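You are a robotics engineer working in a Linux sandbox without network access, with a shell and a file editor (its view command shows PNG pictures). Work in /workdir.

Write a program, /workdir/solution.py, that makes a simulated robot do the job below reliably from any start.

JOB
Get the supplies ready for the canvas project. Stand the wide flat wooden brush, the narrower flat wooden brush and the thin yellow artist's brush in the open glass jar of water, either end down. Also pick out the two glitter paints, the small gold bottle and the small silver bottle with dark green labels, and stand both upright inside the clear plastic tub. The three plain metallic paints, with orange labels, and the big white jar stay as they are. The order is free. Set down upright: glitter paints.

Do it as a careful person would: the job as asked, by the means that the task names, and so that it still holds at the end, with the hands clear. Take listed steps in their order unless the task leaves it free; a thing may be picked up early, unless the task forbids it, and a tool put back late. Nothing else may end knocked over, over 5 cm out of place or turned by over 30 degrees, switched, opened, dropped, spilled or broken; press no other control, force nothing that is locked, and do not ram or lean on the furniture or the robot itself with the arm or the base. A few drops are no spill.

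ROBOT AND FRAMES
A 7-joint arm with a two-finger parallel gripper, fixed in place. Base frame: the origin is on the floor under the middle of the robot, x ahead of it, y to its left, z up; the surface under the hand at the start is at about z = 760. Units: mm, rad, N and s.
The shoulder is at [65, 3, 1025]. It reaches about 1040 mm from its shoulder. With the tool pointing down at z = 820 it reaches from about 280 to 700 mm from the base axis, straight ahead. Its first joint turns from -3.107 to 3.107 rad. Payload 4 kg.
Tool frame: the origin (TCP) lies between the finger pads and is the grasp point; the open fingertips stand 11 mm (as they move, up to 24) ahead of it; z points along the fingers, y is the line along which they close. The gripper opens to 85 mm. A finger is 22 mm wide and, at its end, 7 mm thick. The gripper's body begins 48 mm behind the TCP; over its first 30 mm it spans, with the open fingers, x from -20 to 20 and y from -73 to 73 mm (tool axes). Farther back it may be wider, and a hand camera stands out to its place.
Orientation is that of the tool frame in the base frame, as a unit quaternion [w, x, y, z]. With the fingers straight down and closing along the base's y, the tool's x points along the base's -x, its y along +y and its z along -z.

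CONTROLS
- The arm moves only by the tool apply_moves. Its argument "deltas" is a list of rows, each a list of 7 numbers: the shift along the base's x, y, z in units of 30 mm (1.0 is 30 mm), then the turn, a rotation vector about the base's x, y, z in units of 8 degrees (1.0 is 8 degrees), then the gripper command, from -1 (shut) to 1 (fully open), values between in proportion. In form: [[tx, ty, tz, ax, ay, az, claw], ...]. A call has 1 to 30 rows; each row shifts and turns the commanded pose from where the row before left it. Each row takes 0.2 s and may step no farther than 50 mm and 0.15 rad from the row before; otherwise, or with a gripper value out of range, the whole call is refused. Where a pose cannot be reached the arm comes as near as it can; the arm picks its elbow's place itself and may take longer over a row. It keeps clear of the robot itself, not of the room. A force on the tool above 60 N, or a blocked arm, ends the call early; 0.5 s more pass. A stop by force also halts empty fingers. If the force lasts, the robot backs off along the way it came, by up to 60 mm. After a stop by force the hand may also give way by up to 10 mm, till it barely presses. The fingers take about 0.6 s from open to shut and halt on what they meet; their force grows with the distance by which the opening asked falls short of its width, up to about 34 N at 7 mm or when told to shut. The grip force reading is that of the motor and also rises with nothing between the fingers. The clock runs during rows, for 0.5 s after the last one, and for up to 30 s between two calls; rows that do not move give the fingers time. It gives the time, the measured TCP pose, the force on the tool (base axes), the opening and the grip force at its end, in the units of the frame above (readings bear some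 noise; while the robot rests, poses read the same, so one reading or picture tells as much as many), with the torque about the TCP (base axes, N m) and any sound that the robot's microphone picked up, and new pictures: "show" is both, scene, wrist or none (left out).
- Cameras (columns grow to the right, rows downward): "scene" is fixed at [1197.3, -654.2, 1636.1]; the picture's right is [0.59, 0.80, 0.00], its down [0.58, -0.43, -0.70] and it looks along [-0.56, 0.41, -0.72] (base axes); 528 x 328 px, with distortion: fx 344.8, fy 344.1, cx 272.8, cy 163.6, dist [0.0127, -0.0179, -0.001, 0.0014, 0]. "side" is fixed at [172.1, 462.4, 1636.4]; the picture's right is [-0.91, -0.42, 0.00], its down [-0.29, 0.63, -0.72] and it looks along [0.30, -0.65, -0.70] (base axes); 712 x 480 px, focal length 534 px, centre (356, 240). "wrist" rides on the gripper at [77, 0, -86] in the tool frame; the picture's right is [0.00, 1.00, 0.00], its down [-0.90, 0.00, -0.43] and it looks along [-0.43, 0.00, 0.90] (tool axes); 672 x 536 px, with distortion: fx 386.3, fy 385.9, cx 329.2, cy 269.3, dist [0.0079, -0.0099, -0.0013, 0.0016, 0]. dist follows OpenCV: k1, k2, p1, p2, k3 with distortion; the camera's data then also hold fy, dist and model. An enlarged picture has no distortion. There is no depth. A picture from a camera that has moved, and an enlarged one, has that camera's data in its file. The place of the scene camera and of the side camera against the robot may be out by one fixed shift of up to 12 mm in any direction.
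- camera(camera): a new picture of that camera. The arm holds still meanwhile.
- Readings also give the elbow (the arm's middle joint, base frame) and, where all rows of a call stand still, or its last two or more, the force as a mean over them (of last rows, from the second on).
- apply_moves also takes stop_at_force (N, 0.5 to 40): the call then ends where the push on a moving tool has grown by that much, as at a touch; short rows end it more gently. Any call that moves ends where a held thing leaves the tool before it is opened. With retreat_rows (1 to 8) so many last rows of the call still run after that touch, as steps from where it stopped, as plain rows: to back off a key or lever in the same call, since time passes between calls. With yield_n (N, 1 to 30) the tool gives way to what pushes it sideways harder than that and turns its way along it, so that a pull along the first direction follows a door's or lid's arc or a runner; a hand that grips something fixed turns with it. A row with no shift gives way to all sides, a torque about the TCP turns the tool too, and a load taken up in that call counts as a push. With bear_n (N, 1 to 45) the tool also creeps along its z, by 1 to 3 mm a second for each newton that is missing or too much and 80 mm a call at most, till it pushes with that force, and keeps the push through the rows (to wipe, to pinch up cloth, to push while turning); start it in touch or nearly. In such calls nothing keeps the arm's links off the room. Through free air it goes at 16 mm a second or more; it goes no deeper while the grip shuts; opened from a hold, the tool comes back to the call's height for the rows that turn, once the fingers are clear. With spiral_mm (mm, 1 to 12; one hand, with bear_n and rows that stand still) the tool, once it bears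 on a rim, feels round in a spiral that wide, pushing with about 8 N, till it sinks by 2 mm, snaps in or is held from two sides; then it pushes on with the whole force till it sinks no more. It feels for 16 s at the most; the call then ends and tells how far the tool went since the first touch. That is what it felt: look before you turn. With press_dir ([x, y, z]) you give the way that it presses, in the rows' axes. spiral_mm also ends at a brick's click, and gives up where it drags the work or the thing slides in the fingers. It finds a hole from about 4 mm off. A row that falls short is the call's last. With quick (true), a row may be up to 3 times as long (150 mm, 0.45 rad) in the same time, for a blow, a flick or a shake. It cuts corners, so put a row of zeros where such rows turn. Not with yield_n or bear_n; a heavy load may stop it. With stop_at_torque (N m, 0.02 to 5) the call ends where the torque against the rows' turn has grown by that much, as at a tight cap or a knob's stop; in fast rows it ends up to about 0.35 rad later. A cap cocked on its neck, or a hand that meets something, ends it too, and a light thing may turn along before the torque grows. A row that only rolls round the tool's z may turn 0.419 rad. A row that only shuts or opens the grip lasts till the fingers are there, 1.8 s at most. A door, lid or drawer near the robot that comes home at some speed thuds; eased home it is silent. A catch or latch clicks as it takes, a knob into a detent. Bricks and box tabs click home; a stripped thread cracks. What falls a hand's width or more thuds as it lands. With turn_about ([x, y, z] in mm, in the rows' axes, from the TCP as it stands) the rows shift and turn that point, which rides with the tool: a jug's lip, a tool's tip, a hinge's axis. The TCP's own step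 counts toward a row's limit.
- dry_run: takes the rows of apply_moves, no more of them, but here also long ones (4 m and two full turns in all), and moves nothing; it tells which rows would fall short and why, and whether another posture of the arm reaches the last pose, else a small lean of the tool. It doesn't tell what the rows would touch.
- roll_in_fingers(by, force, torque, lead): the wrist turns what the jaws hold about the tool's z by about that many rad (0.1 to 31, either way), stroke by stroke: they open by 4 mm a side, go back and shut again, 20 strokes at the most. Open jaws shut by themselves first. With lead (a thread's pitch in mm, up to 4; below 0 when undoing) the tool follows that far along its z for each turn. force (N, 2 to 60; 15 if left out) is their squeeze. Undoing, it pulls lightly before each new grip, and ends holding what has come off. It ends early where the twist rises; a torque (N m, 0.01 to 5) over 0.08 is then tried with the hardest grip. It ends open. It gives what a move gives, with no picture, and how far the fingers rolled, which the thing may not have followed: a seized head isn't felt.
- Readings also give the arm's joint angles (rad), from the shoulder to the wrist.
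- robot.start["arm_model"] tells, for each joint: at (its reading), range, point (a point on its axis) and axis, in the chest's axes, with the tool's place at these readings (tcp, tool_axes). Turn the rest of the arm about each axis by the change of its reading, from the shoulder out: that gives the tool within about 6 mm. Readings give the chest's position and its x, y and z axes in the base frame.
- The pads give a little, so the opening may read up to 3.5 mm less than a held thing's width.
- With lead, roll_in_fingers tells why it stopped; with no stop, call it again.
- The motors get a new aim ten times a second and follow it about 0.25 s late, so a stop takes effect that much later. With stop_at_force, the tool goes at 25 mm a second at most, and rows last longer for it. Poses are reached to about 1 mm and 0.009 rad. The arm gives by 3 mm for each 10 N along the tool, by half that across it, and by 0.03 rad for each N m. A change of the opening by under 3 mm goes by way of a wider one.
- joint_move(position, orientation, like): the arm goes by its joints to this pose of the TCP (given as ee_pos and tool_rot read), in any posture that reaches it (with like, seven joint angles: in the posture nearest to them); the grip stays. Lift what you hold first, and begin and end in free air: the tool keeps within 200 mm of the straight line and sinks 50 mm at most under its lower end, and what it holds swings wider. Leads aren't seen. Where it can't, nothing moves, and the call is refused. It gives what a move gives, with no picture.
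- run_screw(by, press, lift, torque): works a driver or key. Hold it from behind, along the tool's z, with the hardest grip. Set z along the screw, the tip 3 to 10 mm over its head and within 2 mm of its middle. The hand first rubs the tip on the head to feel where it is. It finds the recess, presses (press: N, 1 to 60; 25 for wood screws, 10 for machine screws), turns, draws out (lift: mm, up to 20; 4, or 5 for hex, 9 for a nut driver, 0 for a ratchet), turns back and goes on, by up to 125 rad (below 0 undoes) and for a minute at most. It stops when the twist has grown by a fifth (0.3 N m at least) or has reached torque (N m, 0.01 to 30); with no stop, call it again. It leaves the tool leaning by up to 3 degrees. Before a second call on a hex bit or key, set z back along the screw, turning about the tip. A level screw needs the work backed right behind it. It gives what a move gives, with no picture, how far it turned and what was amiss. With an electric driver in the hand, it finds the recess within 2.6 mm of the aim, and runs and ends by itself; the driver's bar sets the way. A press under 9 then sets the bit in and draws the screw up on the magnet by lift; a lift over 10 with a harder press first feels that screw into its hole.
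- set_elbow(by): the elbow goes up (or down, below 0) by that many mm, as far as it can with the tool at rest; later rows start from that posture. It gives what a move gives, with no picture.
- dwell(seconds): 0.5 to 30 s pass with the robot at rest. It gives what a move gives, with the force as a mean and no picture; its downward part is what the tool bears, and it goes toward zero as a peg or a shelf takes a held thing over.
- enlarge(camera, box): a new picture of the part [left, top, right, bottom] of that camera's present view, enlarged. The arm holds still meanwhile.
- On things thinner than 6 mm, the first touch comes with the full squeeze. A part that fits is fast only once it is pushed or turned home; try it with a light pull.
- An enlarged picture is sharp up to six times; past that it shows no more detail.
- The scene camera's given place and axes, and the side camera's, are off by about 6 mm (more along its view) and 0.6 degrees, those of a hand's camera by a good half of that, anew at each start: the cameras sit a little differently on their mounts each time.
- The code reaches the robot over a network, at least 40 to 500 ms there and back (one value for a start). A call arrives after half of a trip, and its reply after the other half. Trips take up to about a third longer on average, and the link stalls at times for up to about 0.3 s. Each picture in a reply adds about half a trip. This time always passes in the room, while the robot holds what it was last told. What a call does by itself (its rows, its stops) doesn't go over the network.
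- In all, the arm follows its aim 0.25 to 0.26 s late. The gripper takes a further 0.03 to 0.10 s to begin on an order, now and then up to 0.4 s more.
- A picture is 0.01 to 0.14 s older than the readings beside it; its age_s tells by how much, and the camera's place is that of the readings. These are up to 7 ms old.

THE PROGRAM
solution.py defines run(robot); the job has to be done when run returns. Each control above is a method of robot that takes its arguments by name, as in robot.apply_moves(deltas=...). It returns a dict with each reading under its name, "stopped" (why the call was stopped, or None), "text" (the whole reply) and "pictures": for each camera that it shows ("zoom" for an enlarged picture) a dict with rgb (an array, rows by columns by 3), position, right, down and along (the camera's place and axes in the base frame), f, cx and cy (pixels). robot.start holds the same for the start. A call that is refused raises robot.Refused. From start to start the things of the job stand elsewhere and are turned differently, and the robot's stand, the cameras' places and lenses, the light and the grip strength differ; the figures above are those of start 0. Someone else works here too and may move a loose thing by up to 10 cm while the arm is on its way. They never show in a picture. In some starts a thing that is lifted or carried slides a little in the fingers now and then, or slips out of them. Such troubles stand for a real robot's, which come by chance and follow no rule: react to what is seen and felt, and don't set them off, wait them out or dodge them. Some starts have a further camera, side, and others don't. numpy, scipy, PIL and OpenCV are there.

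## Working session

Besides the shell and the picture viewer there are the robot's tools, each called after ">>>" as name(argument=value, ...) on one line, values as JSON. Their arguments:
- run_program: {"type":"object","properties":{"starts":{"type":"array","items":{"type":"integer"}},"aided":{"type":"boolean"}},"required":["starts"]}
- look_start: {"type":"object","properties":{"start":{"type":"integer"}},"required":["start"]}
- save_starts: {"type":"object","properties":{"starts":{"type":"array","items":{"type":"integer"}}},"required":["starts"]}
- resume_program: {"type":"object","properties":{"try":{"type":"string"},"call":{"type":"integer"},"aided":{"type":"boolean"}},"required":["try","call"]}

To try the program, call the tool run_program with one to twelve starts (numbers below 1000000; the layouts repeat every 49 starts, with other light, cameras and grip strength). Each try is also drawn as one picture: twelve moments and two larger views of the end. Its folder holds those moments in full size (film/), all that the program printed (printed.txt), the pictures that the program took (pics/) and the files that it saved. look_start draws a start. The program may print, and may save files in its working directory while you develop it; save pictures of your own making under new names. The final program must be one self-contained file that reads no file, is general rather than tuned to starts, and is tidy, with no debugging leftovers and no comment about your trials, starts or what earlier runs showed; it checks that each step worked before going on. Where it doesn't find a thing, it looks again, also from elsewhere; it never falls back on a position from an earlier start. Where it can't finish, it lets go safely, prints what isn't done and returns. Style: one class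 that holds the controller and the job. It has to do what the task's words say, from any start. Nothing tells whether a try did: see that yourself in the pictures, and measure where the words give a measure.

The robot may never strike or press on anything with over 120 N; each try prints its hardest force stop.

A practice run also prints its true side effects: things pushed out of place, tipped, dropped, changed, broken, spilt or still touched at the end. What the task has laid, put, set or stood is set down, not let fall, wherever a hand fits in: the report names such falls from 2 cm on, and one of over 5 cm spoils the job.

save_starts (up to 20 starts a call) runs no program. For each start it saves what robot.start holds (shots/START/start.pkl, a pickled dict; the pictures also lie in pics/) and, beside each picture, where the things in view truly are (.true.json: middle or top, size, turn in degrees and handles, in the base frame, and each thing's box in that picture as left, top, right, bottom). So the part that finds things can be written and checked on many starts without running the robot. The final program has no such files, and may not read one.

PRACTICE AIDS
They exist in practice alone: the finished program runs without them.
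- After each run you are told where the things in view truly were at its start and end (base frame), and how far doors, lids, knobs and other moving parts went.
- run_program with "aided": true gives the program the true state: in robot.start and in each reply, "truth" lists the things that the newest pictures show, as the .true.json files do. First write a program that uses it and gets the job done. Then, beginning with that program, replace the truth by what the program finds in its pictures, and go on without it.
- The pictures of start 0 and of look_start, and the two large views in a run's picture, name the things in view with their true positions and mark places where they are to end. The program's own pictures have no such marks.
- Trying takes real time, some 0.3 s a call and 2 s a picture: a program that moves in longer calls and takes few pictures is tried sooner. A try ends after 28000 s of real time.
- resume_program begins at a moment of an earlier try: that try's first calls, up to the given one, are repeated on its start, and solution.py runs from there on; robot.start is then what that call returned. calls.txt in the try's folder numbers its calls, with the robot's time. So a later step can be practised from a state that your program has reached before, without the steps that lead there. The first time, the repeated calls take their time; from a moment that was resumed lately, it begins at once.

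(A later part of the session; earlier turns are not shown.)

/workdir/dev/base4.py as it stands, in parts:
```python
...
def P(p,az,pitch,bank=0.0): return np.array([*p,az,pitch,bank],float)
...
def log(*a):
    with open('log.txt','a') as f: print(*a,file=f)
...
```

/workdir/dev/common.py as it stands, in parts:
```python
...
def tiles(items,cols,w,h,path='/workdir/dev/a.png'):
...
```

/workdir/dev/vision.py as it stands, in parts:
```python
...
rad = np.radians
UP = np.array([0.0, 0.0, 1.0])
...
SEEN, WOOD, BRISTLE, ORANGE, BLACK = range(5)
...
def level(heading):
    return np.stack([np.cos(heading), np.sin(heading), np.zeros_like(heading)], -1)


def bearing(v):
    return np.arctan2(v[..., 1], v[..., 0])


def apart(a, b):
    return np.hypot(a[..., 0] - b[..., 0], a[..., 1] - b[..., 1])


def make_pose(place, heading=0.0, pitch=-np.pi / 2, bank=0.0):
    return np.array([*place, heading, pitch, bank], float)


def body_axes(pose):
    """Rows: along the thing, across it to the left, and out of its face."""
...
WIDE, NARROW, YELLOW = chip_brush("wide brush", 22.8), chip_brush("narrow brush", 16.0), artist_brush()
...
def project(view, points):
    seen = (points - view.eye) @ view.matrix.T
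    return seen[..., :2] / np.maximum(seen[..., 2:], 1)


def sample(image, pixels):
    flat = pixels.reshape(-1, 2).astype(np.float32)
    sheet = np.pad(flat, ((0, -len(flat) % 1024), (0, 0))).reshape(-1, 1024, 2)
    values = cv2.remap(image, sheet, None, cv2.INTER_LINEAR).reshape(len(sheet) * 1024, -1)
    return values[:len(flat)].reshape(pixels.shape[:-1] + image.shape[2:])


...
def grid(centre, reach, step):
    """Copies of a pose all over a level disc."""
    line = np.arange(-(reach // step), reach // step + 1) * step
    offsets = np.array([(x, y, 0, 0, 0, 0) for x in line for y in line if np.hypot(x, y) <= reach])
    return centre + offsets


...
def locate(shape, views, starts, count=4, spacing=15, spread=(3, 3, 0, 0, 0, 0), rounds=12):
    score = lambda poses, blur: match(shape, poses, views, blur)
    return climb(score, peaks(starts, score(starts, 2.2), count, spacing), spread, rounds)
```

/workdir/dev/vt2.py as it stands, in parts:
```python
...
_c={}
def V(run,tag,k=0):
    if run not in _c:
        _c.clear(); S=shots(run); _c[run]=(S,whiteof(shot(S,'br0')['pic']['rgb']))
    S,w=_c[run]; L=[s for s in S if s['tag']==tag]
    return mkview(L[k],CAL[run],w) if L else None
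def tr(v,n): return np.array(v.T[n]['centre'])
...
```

```bash
cd /workdir/dev; cat > t_brush.py <<'E'
from vt2 import *
BN={'wide chip brush':WIDE,'narrow chip brush':NARROW,'yellow artist brush':YELLOW}
def tpose(v,n,pit=26):
    t=v.T[n]; y=np.radians(t['yaw']); pit=np.radians(pit if t['centre'][2]>790 else 0); p=make_pose(t['centre'],y,-pit); p[:3]-=body_axes(p)[0]*(45 if 'yel' in n else 50); return p
def find_brush(shape,views,centre,reach):
    starts=[]
    for z,pitch in ((767,0),(775,-12),(785,-26)):
        G=grid(make_pose([centre[0],centre[1],z],0,rad(pitch)),reach,5 if shape is not YELLOW else 3)
        cs=np.array([sample(v.cues,project(v,G[:,:3])) for v in views]).sum(0)
        G=G[cs[:,ORANGE if shape is YELLOW else WOOD]>0.6*np.maximum(cs[:,SEEN],1)]
        starts.append((G[:,None]+np.arange(0,2*np.pi,rad(6 if shape is not YELLOW else 3))[:,None]*np.eye(6)[3]).reshape(-1,6))
    starts=np.concatenate(starts)
    return locate(shape,views,starts,6,12,(3,3,4,0.04,0.06,0 if shape.is_round else 0.1),24),len(starts)
if __name__=='__main__':
  for run in RUNS:
    vs=[V(run,'br0'),V(run,'br1')]; c=tr(vs[0],'narrow chip brush')
    for n,shape in BN.items():
        t=time.time(); (P,s),N=find_brush(shape,vs,c,160); T=tpose(vs[0],n); e=P[0]-T; o=[k for k in range(len(P)) if apart(P[k],P[0])>15]
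        print(run[9:],n[:4],e[:3].round(1),np.degrees([(e[3]+np.pi)%(2*np.pi)-np.pi,*e[4:]]).round(1),'%.2f/%.2f'%(s[0],s[o[0]] if o else 0),N,round(time.time()-t,1))
E
python3 t_brush.py
```

```text
1032 wide [-4.9 39.4  5.7] [ 3.9  0.4 12.1] 1.22/1.00 95880 8.7
1032 narr [-0.6 -1.5  3.3] [ 0.1  0.5 10.8] 1.70/0.93 95880 7.6
1032 yell [-0.9 -0.8 -0.7] [ 0.2 -0.7  0. ] 1.68/0.89 1560 0.7
1029 wide [-3.3 42.3  4.8] [6.2 2.2 7.6] 1.31/1.09 119700 11.0
1029 narr [0.4 1.1 2.6] [ 0.2 -0.   5.6] 1.82/1.08 119700 11.1
1029 yell [ 0.   2.  -0.8] [ 0.  -0.4  0. ] 1.78/0.82 2640 0.9
1034 wide [-3.8 40.3  6.1] [ 2.8 -1.5 10.7] 1.33/0.95 93540 9.2
1034 narr [-0.  -0.6  3.4] [0.1 0.1 7.9] 1.82/0.93 93540 9.2
1034 yell [-0.1  0.  -0.9] [ 0.1 -0.9  0. ] 1.76/0.86 2280 0.9
1035 wide [-2.9 39.7  4.2] [1.2 2.4 7.6] 1.26/0.97 117840 11.5
1035 narr [0.8 0.1 2.8] [0.2 0.1 7.1] 1.76/0.99 117840 10.9
1035 yell [0.4 0.7 0.2] [ 0.3 -0.4  0. ] 1.81/0.87 2400 0.9
1040 wide [ 0.4 -0.1  3.7] [ 0.1  2.6 16.9] 1.58/1.32 119820 11.7
1040 narr [0.8 0.3 2.4] [0.1 0.3 6.1] 1.78/1.02 119820 11.5
1040 yell [ 0.6  1.  -1.1] [-0.1 -0.3  0. ] 1.69/0.74 1560 0.9
1042 wide [-1.2 -0.6  2.3] [0.  3.4 6.2] 1.38/1.28 124620 12.6
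1042 narr [-1.7 -0.3  3.1] [0.  0.3 7.7] 1.77/1.20 124620 11.9
1042 yell [-1.9  0.3 -0.1] [ 0.2 -0.5  0. ] 1.77/1.62 1680 0.9
1045 wide [-5.3 39.5  6.3] [ 3.4 -0.   1.9] 1.21/0.98 87120 8.2
1045 narr [-0.9 -1.1  2.9] [0.5 0.3 1.4] 1.66/1.06 87120 8.3
1045 yell [-0.6 -0.3 -1.8] [-0.1 -1.2  0. ] 1.72/0.66 1680 0.9
1051 wide [-5.1 40.1  7.1] [ 3.1 -1.3 11. ] 1.29/1.13 114780 11.0
1051 narr [-1.1 -0.6  2.9] [ 0.2  0.4 12. ] 1.72/0.97 114780 10.5
1051 yell [-1.3  0.2 -0.4] [-0.1  0.   0. ] 1.79/1.63 2760 1.0
1055 wide [0.4 1.4 2.1] [0.2 4.3 3.6] 1.50/1.29 125580 12.6
1055 narr [0.5 1.1 3. ] [0.2 0.2 9. ] 1.79/1.30 125580 11.8
1055 yell [ 0.7  2.  -1.4] [ 0.2 -0.6  0. ] 1.85/1.23 3480 0.9
1057 wide [-0.6  0.9  1.9] [0.3 4.3 4.3] 1.47/1.33 109740 11.3
1057 narr [-0.7  0.8  2.5] [0.5 0.5 4.3] 1.79/1.23 109740 10.1
1057 yell [-0.8  1.5 -2.1] [ 0.2 -1.3  0. ] 1.83/0.86 2640 0.9
```

```bash
cd /workdir/dev; cat > t_cue.py <<'E'
from t_brush import *
import vt2
it=[]
for run in RUNS:
    out=[]
    for tag in ('br0','look0'):
      v=V(run,tag); w=vt2._c[run][1]; c=cv2.GaussianBlur(v.rgb,None,1)/w; warm=np.log((c[...,0]+c[...,1]+.1)/(2*c[...,2]+.1)); gr=np.log((c[...,1]+.05)/(c[...,2]+.05))
      for n in list(BN)[:2]:
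        p=tpose(v,n); A=body_axes(p)
        for S,Y in ((np.linspace(-30,70,30),[-4,4]),(np.linspace(118,138,10),[-6,6]))+(((np.linspace(-30,50,10),[-22,-26]),) if 'wide' in n else ()):
            Q=p[:3]+np.array([(s,y,3) for s in S for y in Y])@A; out.append('%.2f'%np.median(sample(warm,project(v,Q))))
      out.append('|')
    print(run[9:],w,*out)
    if run[-4:] in ('1032','1042','1055'): it+=[(run,v.rgb[60:400,200:520]),('warm',(warm[60:400,200:520]+0.1)*700),('g/b',(gr[60:400,200:520]+0.1)*700)]
tiles(it,6,300,320)
E
python3 t_cue.py && echo ok
```

```text
1032 [233. 213. 212.] 0.03 0.21 -0.02 0.12 0.26 | 0.05 0.22 -0.01 0.13 0.24 |
1029 [206. 195. 197.] 0.06 0.23 -0.00 0.13 0.25 | 0.07 0.25 0.00 0.14 0.25 |
1034 [204. 194. 200.] 0.04 0.22 -0.01 0.12 0.24 | 0.06 0.22 -0.01 0.13 0.23 |
1035 [218. 205. 199.] 0.04 0.22 -0.00 0.12 0.24 | 0.06 0.23 -0.00 0.13 0.24 |
1040 [184. 186. 190.] 0.06 0.22 -0.00 0.12 0.25 | 0.07 0.23 -0.00 0.13 0.24 |
1042 [198. 189. 195.] 0.06 0.23 -0.00 0.14 0.26 | 0.07 0.23 0.00 0.14 0.25 |
1045 [209. 194. 190.] 0.03 0.19 -0.02 0.11 0.25 | 0.04 0.21 -0.02 0.12 0.23 |
1051 [239. 224. 213.] 0.04 0.22 -0.01 0.12 0.25 | 0.06 0.22 0.00 0.14 0.23 |
1055 [156. 147. 150.] 0.07 0.24 -0.01 0.14 0.28 | 0.08 0.24 -0.00 0.15 0.25 |
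1057 [187. 181. 182.] 0.06 0.22 -0.01 0.13 0.25 | 0.07 0.24 -0.01 0.14 0.24 |
ok
```

View /workdir/dev/a.png

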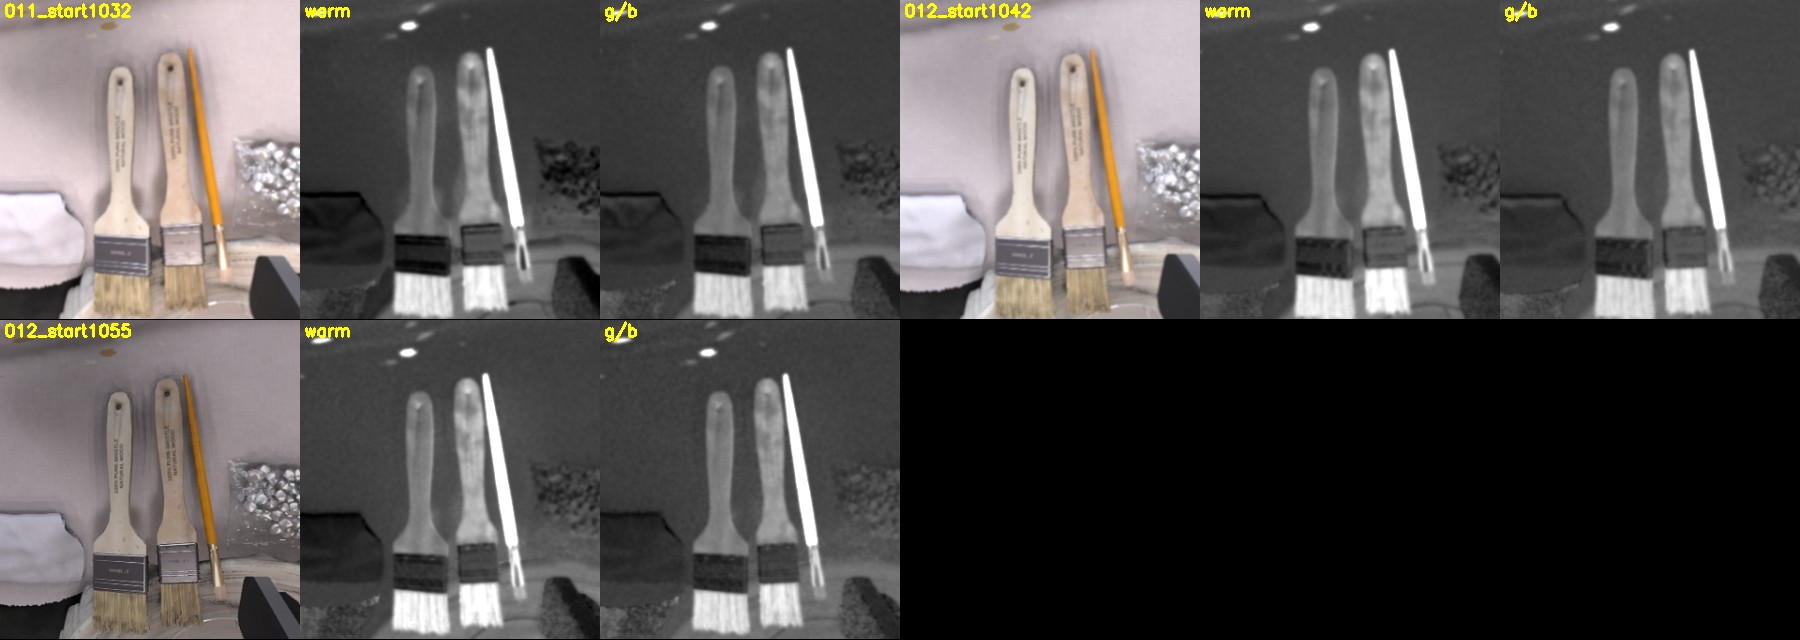

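```bash
cd /workdir/dev; cat > t_cls.py <<'E'
from vt2 import *
NM=['gold glitter paint bottle','silver glitter paint bottle','gold paint bottle','pearl paint bottle','silver paint bottle']
rows=[]
for run in [RUNS[i] for i in (0,5,7,8)]:
    row=[]
    st=[V(run,'st%d'%i) for i in range(3)]; v=st[0]; c=tr(v,'round display stand')
    Y=Rotation.from_rotvec(UP*np.radians(v.T['round display stand']['yaw']+90)).as_matrix()
    T=[tr(v,n) for n in NM[:2]]+[c+Y@o for o in ([7,-56,0],[-18,-102,0],[26,-119,0])]
    zs=[V(run,'st%d_zoom'%i) for i in range(3)]
    for t in T:
      for v in zs:
        a=bearing(v.eye-t)+np.radians(np.linspace(-70,70,110)); z=np.arange(925,818,-0.4)
        r=np.interp(z,[893,900],[17.3,13.5])
        P=t*[1,1,0]+r[:,None,None]*level(a)+z[:,None,None]*UP
        row.append(sample(v.rgb,project(v,P))); row.append(np.zeros((len(z),3,3)))
      row.append(np.full((len(z),6,3),255))
    rows.append(np.hstack(row))
v=V(RUNS[1],'st1'); c=tr(v,'base paint jar')
cv2.imwrite('a.png',np.vstack(rows).astype(np.uint8)[...,::-1])
ims=[]
for z in (822,921):
  for tag in ('st0','st1','st2'):
    v=V(RUNS[1],tag); g=np.arange(80,-80,-1/1.8); P=c*[1,1,0]+np.stack(np.broadcast_arrays(g[:,None],g[None,:],z),-1); im=sample(v.rgb,project(v,P)).astype(np.uint8)
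    a=np.radians(np.arange(0,360,6)); e=np.stack([np.cos(a),np.sin(a)],1); e=e/(abs(e)**4).sum(1,keepdims=True)**.25*[51,54.5]
    for x,y in e: cv2.circle(im,(int((80-y)*1.8),int((80-x)*1.8)),1,(255,0,0),-1)
    ims.append(im)
im=np.hstack(ims); a=np.vstack(rows).astype(np.uint8); w=min(im.shape[1],a.shape[1]); cv2.imwrite('a.png',np.vstack([a[:,:w],im[:,:w]])[...,::-1])
E
python3 t_cls.py && echo ok
```

```text
ok
```

View /workdir/dev/a.png

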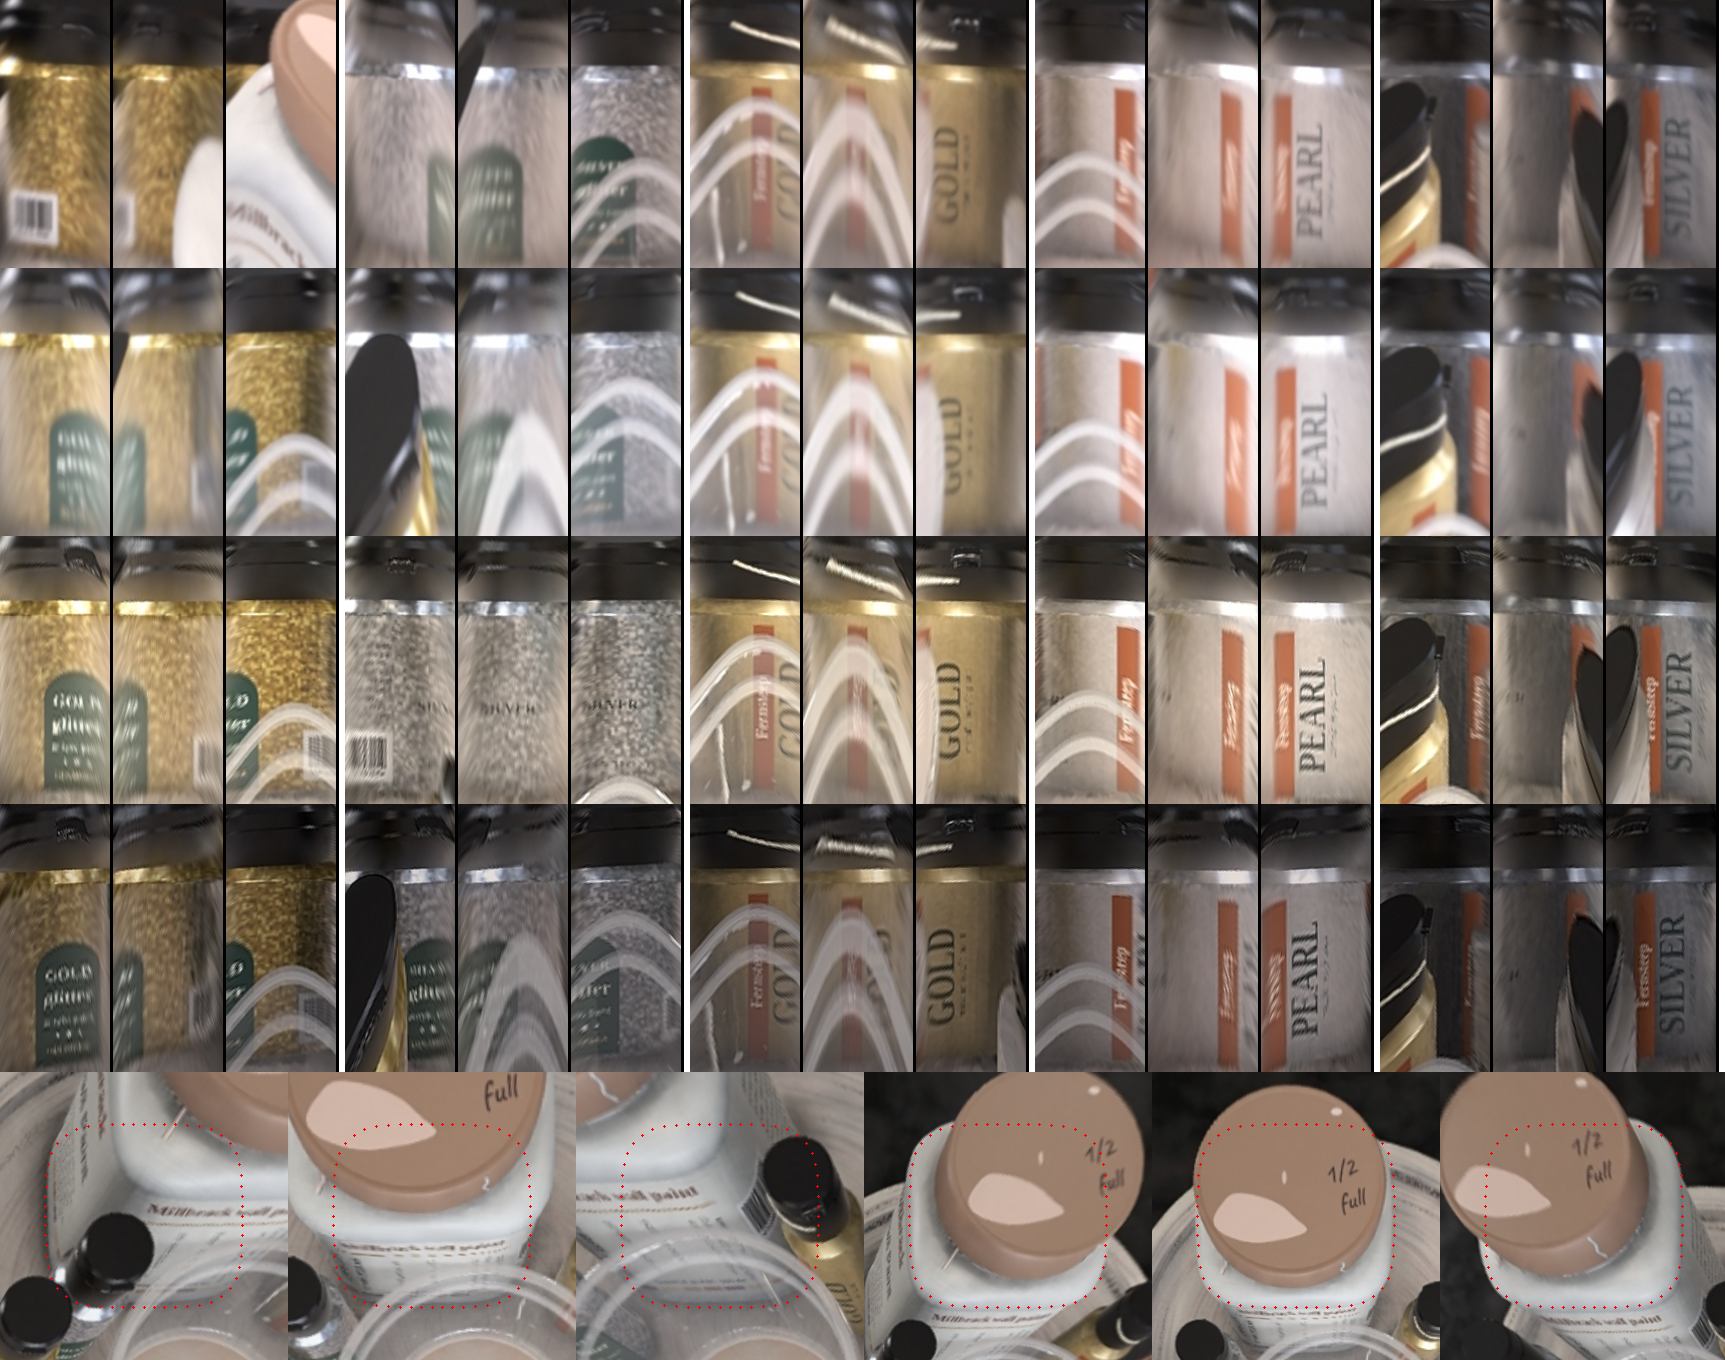

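```bash
cd /workdir; ls; ls dev; wc -l dev/*.py; cat dev/vision.py
```

```text
dev
pics
runs
shots
solution.py
start0
a.png
b.png
base.py
base4.py
cal.pkl
common.py
drift.py
exp3.py
exp4.py
exp5.py
sh.py
sv.py
t_bot.py
t_br.py
t_brush.py
t_cal.py
t_cls.py
t_cue.py
t_hand.py
t_round.py
t_rz.py
vision.py
vt.py
vt2.py
   59 dev/base.py
  116 dev/base4.py
   48 dev/common.py
   11 dev/drift.py
   97 dev/exp3.py
  197 dev/exp4.py
    6 dev/exp5.py
   11 dev/sh.py
    4 dev/sv.py
   17 dev/t_bot.py
   16 dev/t_br.py
   19 dev/t_brush.py
   35 dev/t_cal.py
   27 dev/t_cls.py
   15 dev/t_cue.py
   14 dev/t_hand.py
   14 dev/t_round.py
   18 dev/t_rz.py
  235 dev/vision.py
   41 dev/vt.py
   35 dev/vt2.py
 1035 total
"""Stand three brushes in the water jar and the two glitter paints in the clear tub."""
import itertools
from types import SimpleNamespace

import cv2
import numpy as np
from scipy.optimize import least_squares
from scipy.spatial.transform import Rotation

rad = np.radians
UP = np.array([0.0, 0.0, 1.0])
TABLE, STAND_FLOOR, TUB_FLOOR = 760.0, 821.0, 825.0
SEEN, WOOD, BRISTLE, ORANGE, BLACK = range(5)


# ---------------------------------------------------------------- geometry
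# A pose is [x, y, z, heading, pitch, bank]; a positive pitch points down.

def unit(v):
    return v / np.linalg.norm(v, axis=-1, keepdims=True)


def level(heading):
    return np.stack([np.cos(heading), np.sin(heading), np.zeros_like(heading)], -1)


def bearing(v):
    return np.arctan2(v[..., 1], v[..., 0])


def apart(a, b):
    return np.hypot(a[..., 0] - b[..., 0], a[..., 1] - b[..., 1])


def make_pose(place, heading=0.0, pitch=-np.pi / 2, bank=0.0):
    return np.array([*place, heading, pitch, bank], float)


def body_axes(pose):
    """Rows: along the thing, across it to the left, and out of its face."""
    heading, pitch, bank = pose[..., 3], pose[..., 4, None], pose[..., 5, None]
    along = level(heading) * np.cos(pitch) - UP * np.sin(pitch)
    left = level(heading + np.pi / 2)
    left = left * np.cos(bank) + np.cross(along, left) * np.sin(bank)
    return np.stack([along, left, np.cross(along, left)], -2)


def finger_tip(width):
    return np.interp(width, [0, 20, 40, 60, 85], [24, 23.5, 22, 18.5, 11])


def finger_blocks(width):
    """Boxes (x, y and z ranges, tool frame) that make up the finger on the +y side."""
    tip, y = finger_tip(width), width / 2
    return [((-11, 11), (y, y + 7), (tip - 38, tip)),
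            ((-7, 7), (y + 7, y + 13), (tip - 38, tip - 12)),
            ((-19, 19), (y + 4, y + 19), (tip - 66, tip - 38)),
            ((-13, 13), (y + 19, y + 34), (tip - 66, tip - 37)),
            ((-13, 13), (y + 30, y / 2 + 55), (-75, tip - 52))]


# ---------------------------------------------------------------- shapes
# A shape holds edge points with their tangents, and spots with weights on the colour cues.
# A round shape always turns its z axis to the camera.

def stroke(corners, count):
    corners = np.array(corners, float)
    run = np.r_[0, np.cumsum(np.linalg.norm(np.diff(corners, axis=0), axis=1))]
    at = (np.arange(count) + 0.5) / count * run[-1]
    trace = lambda s: np.column_stack([np.interp(s, run, c) for c in corners.T])
    return trace(at), trace(at + 0.5) - trace(at - 0.5)


def arc(height, radius, count, span=180, middle=0):
    angles = rad(middle + np.linspace(-span, span, 91))
    return stroke([(height, radius * np.sin(a), radius * np.cos(a)) for a in angles], count)


def flanks(profile, count):
    return [stroke([(s, side * w, 0) for s, w in profile], count) for side in (1, -1)]


def patch(cue, weight, *ranges):
    spots = np.array(list(itertools.product(*ranges)), float)
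    return spots, np.tile(np.eye(5)[cue] * weight / len(spots), (len(spots), 1))


def make_shape(strokes, patches=(), is_round=True, **facts):
    edges, tangents = map(np.concatenate, zip(*strokes))
    spots, weights = map(np.concatenate, zip(*patches or [patch(SEEN, 0, [0], [0], [0])]))
    return SimpleNamespace(edges=edges, tangents=tangents, spots=spots, weights=weights,
                           is_round=is_round, **facts)


def chip_brush(name, head):
    """A flat brush whose head is 2 * head wide. Its origin is where the hand takes it."""
    handle = [(-48, 0), (-47.5, 2.5), (-46, 5.5), (-42, 8.2), (-35, 9.8), (-15, 10.8), (5, 10.3),
              (25, 8.8), (45, 7.8), (55, 8.8), (63, 5.5 + 0.31 * head), (73, head - 0.6), (81, head - 0.4)]
    top = [(81, head), (112, head), (146, head + 0.7)]
    bands = [stroke([(s, -head, 3), (s, head, 3)], 8) for s in (81, 112)]
    across = np.linspace(-head + 3, head - 3, 4)
    patches = [patch(WOOD, 0.4, np.linspace(-30, 70, 9), [-5, 5], [3]),
               patch(WOOD, -0.25, [90, 103], across, [3]),
               patch(BRISTLE, 0.35, [120, 136], across, [3]),
               patch(BRISTLE, -0.2, [120, 136], [-head - 4, head + 4], [0]),
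               patch(WOOD, -0.15, [10, 30, 50], [-13.5, 13.5], [0])]
    return make_shape(flanks(handle, 30) + flanks(top, 14) + bands, patches, False,
                      name=name, profile=np.array(handle + top[1:]), length=146, grip=21.0)


def artist_brush():
    handle = [(-45, 1.6), (-5, 3.0), (45, 3.9), (89, 3.9)]
    top = [(92, 3.6), (133, 4.0)]
    patches = [patch(ORANGE, 0.8, np.linspace(-40, 86, 22), [0], [1.5]),
               patch(ORANGE, -0.3, np.linspace(-30, 80, 8), [-7, 7], [0]),
               patch(ORANGE, -0.2, [-53, -48, 92, 97], [0], [0])]
    strokes = flanks(handle, 24) + flanks(top, 6) + [stroke([(89, -3, 2), (89, 3, 2)], 3)]
    return make_shape(strokes, patches, name="yellow brush", profile=np.array(handle + top),
                      length=135, grip=5.7)


WIDE, NARROW, YELLOW = chip_brush("wide brush", 22.8), chip_brush("narrow brush", 16.0), artist_brush()
STAND = make_shape([arc(4, 173.5, 72), arc(6, 154, 24)])
JAR = make_shape([arc(113, 39, 32), arc(90, 43, 24), arc(57, 42.5, 20), arc(10, 44.5, 20)])
TUB = make_shape([arc(65, 69.5, 32), arc(65, 64.5, 32), arc(53, 61, 24), arc(6, 54, 16), arc(2, 49, 16)])
BIG_JAR = make_shape([arc(130, 47, 48), arc(111, 48, 12, 70)], [patch(WOOD, 0.3, [130], [-25, 0, 25], [-25, 0, 25])])
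BOTTLE = make_shape([arc(100, 13.7, 20), arc(79, 13.5, 6, 60), arc(0, 17, 6, 60)]
                    + flanks([(81, 14), (98, 14)], 3) + flanks([(5, 17.5), (70, 17.5)], 8),
                    [patch(BLACK, 0.6, [84, 89, 94], [-6, 0, 6], [13]),
                     patch(BLACK, -0.6, [56, 63, 70], [-7, 0, 7], [16.5])])


# ---------------------------------------------------------------- pictures

def project(view, points):
    seen = (points - view.eye) @ view.matrix.T
    return seen[..., :2] / np.maximum(seen[..., 2:], 1)


def sample(image, pixels):
    flat = pixels.reshape(-1, 2).astype(np.float32)
    sheet = np.pad(flat, ((0, -len(flat) % 1024), (0, 0))).reshape(-1, 1024, 2)
    values = cv2.remap(image, sheet, None, cv2.INTER_LINEAR).reshape(len(sheet) * 1024, -1)
    return values[:len(flat)].reshape(pixels.shape[:-1] + image.shape[2:])


def ramp(value, low, high):
    return np.clip((value - low) / (high - low), 0, 1)


def colour_cues(rgb, white, seen):
    """Maps from 0 to 1 of how much each pixel looks like each material."""
    colour = cv2.GaussianBlur(rgb, None, 1.0) / white
    red, green, blue = colour.transpose(2, 0, 1)
    warmth = np.log((red + green + 0.1) / (2 * blue + 0.1))
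    orange = ramp(warmth, 0.55, 0.85) * ramp(red, 0.15, 0.3)
    lit = ramp(red, 0.15, 0.3) * (1 - orange)
    cues = [np.ones_like(red), ramp(warmth, 0.02, 0.09) * lit, ramp(warmth, 0.14, 0.26) * lit,
            orange, 1 - ramp(colour.max(2), 0.2, 0.32)]
    return (np.dstack(cues) * seen[..., None]).astype(np.float32)


def edge_map(view, blur):
    """Each pixel's edge direction as a double angle, nearly independent of contrast."""
    blur = 0.8 * 1.5 ** max(0, round(np.log(blur / 0.8) / np.log(1.5)))
    if blur not in view.edge_maps:
        smooth = cv2.GaussianBlur(view.rgb, None, blur)
        slope = (cv2.Sobel(smooth, -1, 1, 0) + 1j * cv2.Sobel(smooth, -1, 0, 1)) * np.float32(blur / 8)
        power = (abs(slope) ** 2).mean(2) + 2.5
        edges = (slope ** 2).mean(2) / np.sqrt(power * cv2.GaussianBlur(power, None, 3 * blur))
        view.edge_maps[blur] = np.dstack([edges.real, edges.imag, np.ones_like(power)]) * view.cues[..., :1]
    return view.edge_maps[blur]


def match(shape, poses, views, blur=0.8):
    """How well the views show the shape at each pose; blur is the tolerance in mm."""
    flat = poses.reshape(-1, 6).astype(np.float32)
    if len(flat) > 4000:
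        parts = np.array_split(flat, len(flat) // 2000)
        return np.concatenate([match(shape, p, views, blur) for p in parts]).reshape(poses.shape[:-1])
    axes, origin = body_axes(flat).astype(np.float32), flat[:, None, :3]
    edge = shown = colour = spotted = 0
    for view in views:
        if shape.is_round:
            left = unit(np.cross(view.eye - flat[:, :3], axes[:, 0]) + 1e-6)
            axes = np.stack([axes[:, 0], left, np.cross(axes[:, 0], left)], 1)
        points = origin + shape.edges @ axes
        pixels = project(view, points)
        way = project(view, points + shape.tangents @ axes) - pixels
        way = way[..., 0] + 1j * way[..., 1]
        way = way ** 2 / (abs(way) ** 2 + 1e-9)
        scale = view.focal / np.median(np.linalg.norm(points[:, 0] - view.eye, axis=1))
        found = sample(edge_map(view, blur * scale), pixels)
        edge = edge - (found[..., 0] * way.real + found[..., 1] * way.imag).mean(1)
        shown = shown + found[..., 2].mean(1)
        cues = sample(view.cues, project(view, origin + shape.spots @ axes))
        colour = colour + (cues * shape.weights).sum((1, 2))
        spotted = spotted + cues[..., SEEN].mean(1)
    return (edge / np.maximum(shown, 0.7) + colour / np.maximum(spotted, 0.7)).reshape(poses.shape[:-1])


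def grid(centre, reach, step):
    """Copies of a pose all over a level disc."""
    line = np.arange(-(reach // step), reach // step + 1) * step
    offsets = np.array([(x, y, 0, 0, 0, 0) for x in line for y in line if np.hypot(x, y) <= reach])
    return centre + offsets


def peaks(poses, scores, count, spacing):
    chosen = []
    for i in np.argsort(-scores)[:3000]:
        if all(apart(poses[i], poses[j]) > spacing or np.cos(poses[i, 3] - poses[j, 3]) < 0.9 for j in chosen):
            chosen.append(i)
            if len(chosen) == count:
                break
    return poses[chosen]


def climb(score, poses, spread, rounds=20):
    """Move each pose to the nearest top of score(poses, blur); the best comes first."""
    rng = np.random.default_rng(0)
    spread = np.array(spread, float)
    for shrink in np.geomspace(1, 0.08, rounds):
        steps = rng.normal(size=(12 * np.count_nonzero(spread), 6)) * spread * shrink
        steps[0] = 0
        trials = poses[:, None] + steps
        scores = score(trials, max(0.7, 2.2 * shrink))
        poses = trials[np.arange(len(poses)), scores.argmax(1)]
    order = np.argsort(-scores.max(1))
    return poses[order], scores.max(1)[order]


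def locate(shape, views, starts, count=4, spacing=15, spread=(3, 3, 0, 0, 0, 0), rounds=12):
    score = lambda poses, blur: match(shape, poses, views, blur)
    return climb(score, peaks(starts, score(starts, 2.2), count, spacing), spread, rounds)
```

```bash
cd /workdir/dev; cat vt2.py; cat t_cal.py; cat common.py
```

```text
from common import *
from vision import *
import time,sys
CAL=pickle.load(open('/workdir/dev/cal.pkl','rb')); RUNS=sorted(CAL)
def mkview(s,x,white):
    c=s['pic']; A=np.column_stack([c['right'],c['down'],c['along']]); rgb=c['rgb']
    K=np.array([[c['f'],0,c['cx']],[0,c.get('fy',c['f']),c['cy']],[0,0,1]])
    if 'dist' in c: rgb=cv2.undistort(rgb,K,np.array(c['dist']))
    A0=s['R']@np.array([[0,-np.cos(.4433),-np.sin(.4433)],[1,0,0],[0,-np.sin(.4433),np.cos(.4433)]])
    eye=c['position']+A0@x[:3]; A=A0@Rotation.from_rotvec(x[3:]/500).as_matrix()@A0.T@A
    v=SimpleNamespace(rgb=rgb.astype(np.float32),eye=eye,matrix=K@A.T,focal=c['f'],edge_maps={},T=s['T'],tag=s['tag'],s=s)
    seen=np.zeros(rgb.shape[:2],np.uint8); seen[3:-3,3:-3]=1
    for side in (1,-1):
        for b in finger_blocks(s['w']):
            Q=np.array(list(itertools.product(*b)))*[1,side,1]
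            hull=cv2.convexHull(np.int32(project(v,s['p']+Q@s['R'].T).round())); cv2.fillConvexPoly(seen,hull,0); cv2.polylines(seen,[hull],True,0,5)
    v.cues=colour_cues(v.rgb,white,seen); return v
def whiteof(rgb):
    p=rgb.reshape(-1,3).astype(np.float32); g=p.mean(1); top=np.percentile(g,97)
    p=p[(g>0.7*top)&(p.max(1)<253)&(p.max(1)-p.min(1)<0.3*g)]
    return np.median(p,0)
_c={}
def V(run,tag,k=0):
    if run not in _c:
        _c.clear(); S=shots(run); _c[run]=(S,whiteof(shot(S,'br0')['pic']['rgb']))
    S,w=_c[run]; L=[s for s in S if s['tag']==tag]
    return mkview(L[k],CAL[run],w) if L else None
def tr(v,n): return np.array(v.T[n]['centre'])
def draw(v,shape,pose,im=None,col=(255,0,0)):
    im=v.rgb.astype(np.uint8).copy() if im is None else im
    ax=body_axes(pose)
    if shape.is_round:
        l=unit(np.cross(v.eye-pose[:3],ax[0])); ax=np.stack([ax[0],l,np.cross(ax[0],l)])
    for u in project(v,pose[:3]+shape.edges@ax): cv2.circle(im,tuple(np.int32(u.round()).tolist()),1,col,-1)
    return im
from common import *
import time, itertools
from scipy.optimize import least_squares
from scipy.spatial.transform import Rotation as Rot
def feats(c):
    g=cv2.cvtColor(c['rgb'],cv2.COLOR_RGB2GRAY); m=np.full(g.shape,255,np.uint8); m[320:,:230]=0; m[320:,430:]=0
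    k,d=cv2.SIFT_create(1500,contrastThreshold=0.02).detectAndCompute(g,m)
    K=np.array([[c['f'],0,c['cx']],[0,c['fy'],c['cy']],[0,0,1]])
    u=cv2.undistortPoints(np.array([p.pt for p in k])[:,None]+OFF,K,np.array(c['dist']))[:,0]
    r=np.c_[u,np.ones(len(u))]; return r/np.linalg.norm(r,axis=1)[:,None],d
OFF=0.0
def axes(c): return np.column_stack([c['right'],c['down'],c['along']])
def calib(cs):
    F=[feats(c) for c in cs]; M=[]
    for i,j in itertools.combinations(range(len(cs)),2):
        m=[(a.queryIdx,a.trainIdx) for a,b in cv2.BFMatcher().knnMatch(F[i][1],F[j][1],2) if a.distance<0.7*b.distance]
        if m: m=np.array(m); M.append((i,j,F[i][0][m[:,0]],F[j][0][m[:,1]]))
    def res(x):
        out=[]; T=Rot.from_rotvec(x[3:]/500).as_matrix()
        for i,j,a,b in M:
            A,B=axes(cs[i]),axes(cs[j]); a=a@(A@T).T; b=b@(B@T).T
            d=np.array(cs[j]['position'])+B@x[:3]-cs[i]['position']-A@x[:3]
            out.append(np.cross(a,b)@d/np.hypot(np.linalg.norm(np.cross(a,d),axis=1),np.linalg.norm(np.cross(b,d),axis=1))*386)
        return np.concatenate(out+[x*0.15])
    x=np.zeros(6)
    for sc in (3,1,0.4): r=least_squares(res,x,loss='cauchy',f_scale=sc); x=r.x
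    e=np.abs(res(x)); return x,(e<1).sum(),np.median(e[e<2]),np.median(np.abs(res(x*0))[e<2])
if __name__=='__main__':
  out={}
  for d in sorted(glob.glob('../runs/01[012]*')):
    S=shots(d[8:]); tags={s['tag'] for s in S}
    if 'look0' not in tags or d[8:11]=='010': continue
    for T in (['scan0','scan1','st0','st1','st2','br0','br1','look0'],['scan0','scan1','br0','br1','look0'],['scan0','scan1','st0','st1','st2','br0','br1']):
        t=time.time(); x,n,e,e0=calib([shot(S,k,0)['pic'] for k in T]); print(d[8:],x.round(1),n,round(e,2),round(e0,2),round(time.time()-t,1)); out.setdefault(d[8:],x)
  pickle.dump(out,open('cal.pkl','wb'))
import pickle, json, numpy as np, cv2, glob, os
def load(s):
    st=pickle.load(open(f'/workdir/shots/{s}/start.pkl','rb'))
    tr={}
    for f in glob.glob(f'/workdir/shots/{s}/pics/*.true.json'):
        for t in json.load(open(f))['things']: tr.setdefault(t['name'],t)
    return st,tr
def sheet(ims,cols,path,size=None):
    if size is None: size=(ims[0].shape[1],ims[0].shape[0])
    ims=[cv2.resize(i,size,interpolation=cv2.INTER_AREA if i.shape[1]>size[0] else cv2.INTER_CUBIC) for i in ims]
    while len(ims)%cols: ims.append(np.zeros_like(ims[0]))
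    im=np.vstack([np.hstack(ims[i:i+cols]) for i in range(0,len(ims),cols)])
    cv2.imwrite(path,im[...,::-1])
def pic(run,i):
    d=glob.glob(f'/workdir/runs/{run}*')[0]; f=glob.glob(f'{d}/pics/{int(i):03d}_*.png')[0]
    c=json.load(open(f[:-4]+'.json')); c={k:(np.array(v) if isinstance(v,list) else v) for k,v in c.items()}
    c['rgb']=cv2.imread(f)[...,::-1].copy(); return c
def proj(c,P):
    d=np.asarray(P,float)-c['position']; z=d@c['along']; x=(d@c['right'])/z; y=(d@c['down'])/z
    if 'dist' in c:
        k1,k2,p1,p2,k3=c['dist']; r=x*x+y*y; g=1+k1*r+k2*r*r
        x,y=x*g+2*p1*x*y+p2*(r+2*x*x),y*g+p1*(r+2*y*y)+2*p2*x*y
    return np.stack([c['cx']+c['f']*x,c['cy']+c.get('fy',c['f'])*y],-1)
def rect(c,o,a,b,ra,rb,s):
    A=np.arange(ra[0],ra[1],1/s); B=np.arange(rb[0],rb[1],1/s)
    P=np.asarray(o,float)+A[None,:,None]*np.asarray(a)+B[:,None,None]*np.asarray(b)
    u=proj(c,P).astype(np.float32); im=cv2.remap(c['rgb'],u[...,0],u[...,1],cv2.INTER_CUBIC)
    for v in range(int(np.ceil(ra[0]/10))*10,ra[1],10):
        x=int((v-ra[0])*s); cv2.line(im,(x,0),(x,6),(255,0,0),1); cv2.putText(im,str(v),(x-8,18),0,0.33,(255,0,0),1)
        for w in range(int(np.ceil(rb[0]/10))*10,rb[1],10): cv2.circle(im,(x,int((w-rb[0])*s)),1,(0,0,255),-1)
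    for v in range(int(np.ceil(rb[0]/10))*10,rb[1],10):
        y=int((v-rb[0])*s); cv2.putText(im,str(v),(0,y+3),0,0.33,(255,0,0),1)
    return im
def shots(run):
    d=glob.glob(f'/workdir/runs/{run}*')[0]; S=pickle.load(open(d+'/shots.pkl','rb'))
    for s in S:
        if 'png' in s['pic']: s['pic']['rgb']=cv2.imdecode(s['pic'].pop('png'),1)
    for a,b in zip(S[-2::-1],S[:0:-1]): a['T']={**b['T'],**a['T']}
    return S
def shot(S,tag,k=-1): return [s for s in S if s['tag']==tag][k]
def tiles(items,cols,w,h,path='/workdir/dev/a.png'):
    ims=[]
    for name,im in items:
        if im.ndim==2: im=np.dstack([im]*3)
        im=np.clip(im,0,255).astype(np.uint8)
        s=min(w/im.shape[1],h/im.shape[0]); im=cv2.resize(im,None,fx=s,fy=s,interpolation=cv2.INTER_AREA if s<1 else cv2.INTER_CUBIC); o=np.zeros((h,w,3),np.uint8); o[:im.shape[0],:im.shape[1]]=im[:h,:w]
        cv2.putText(o,str(name),(4,16),0,0.55,(255,255,0),2); ims.append(o)
    sheet(ims,cols,path)
```

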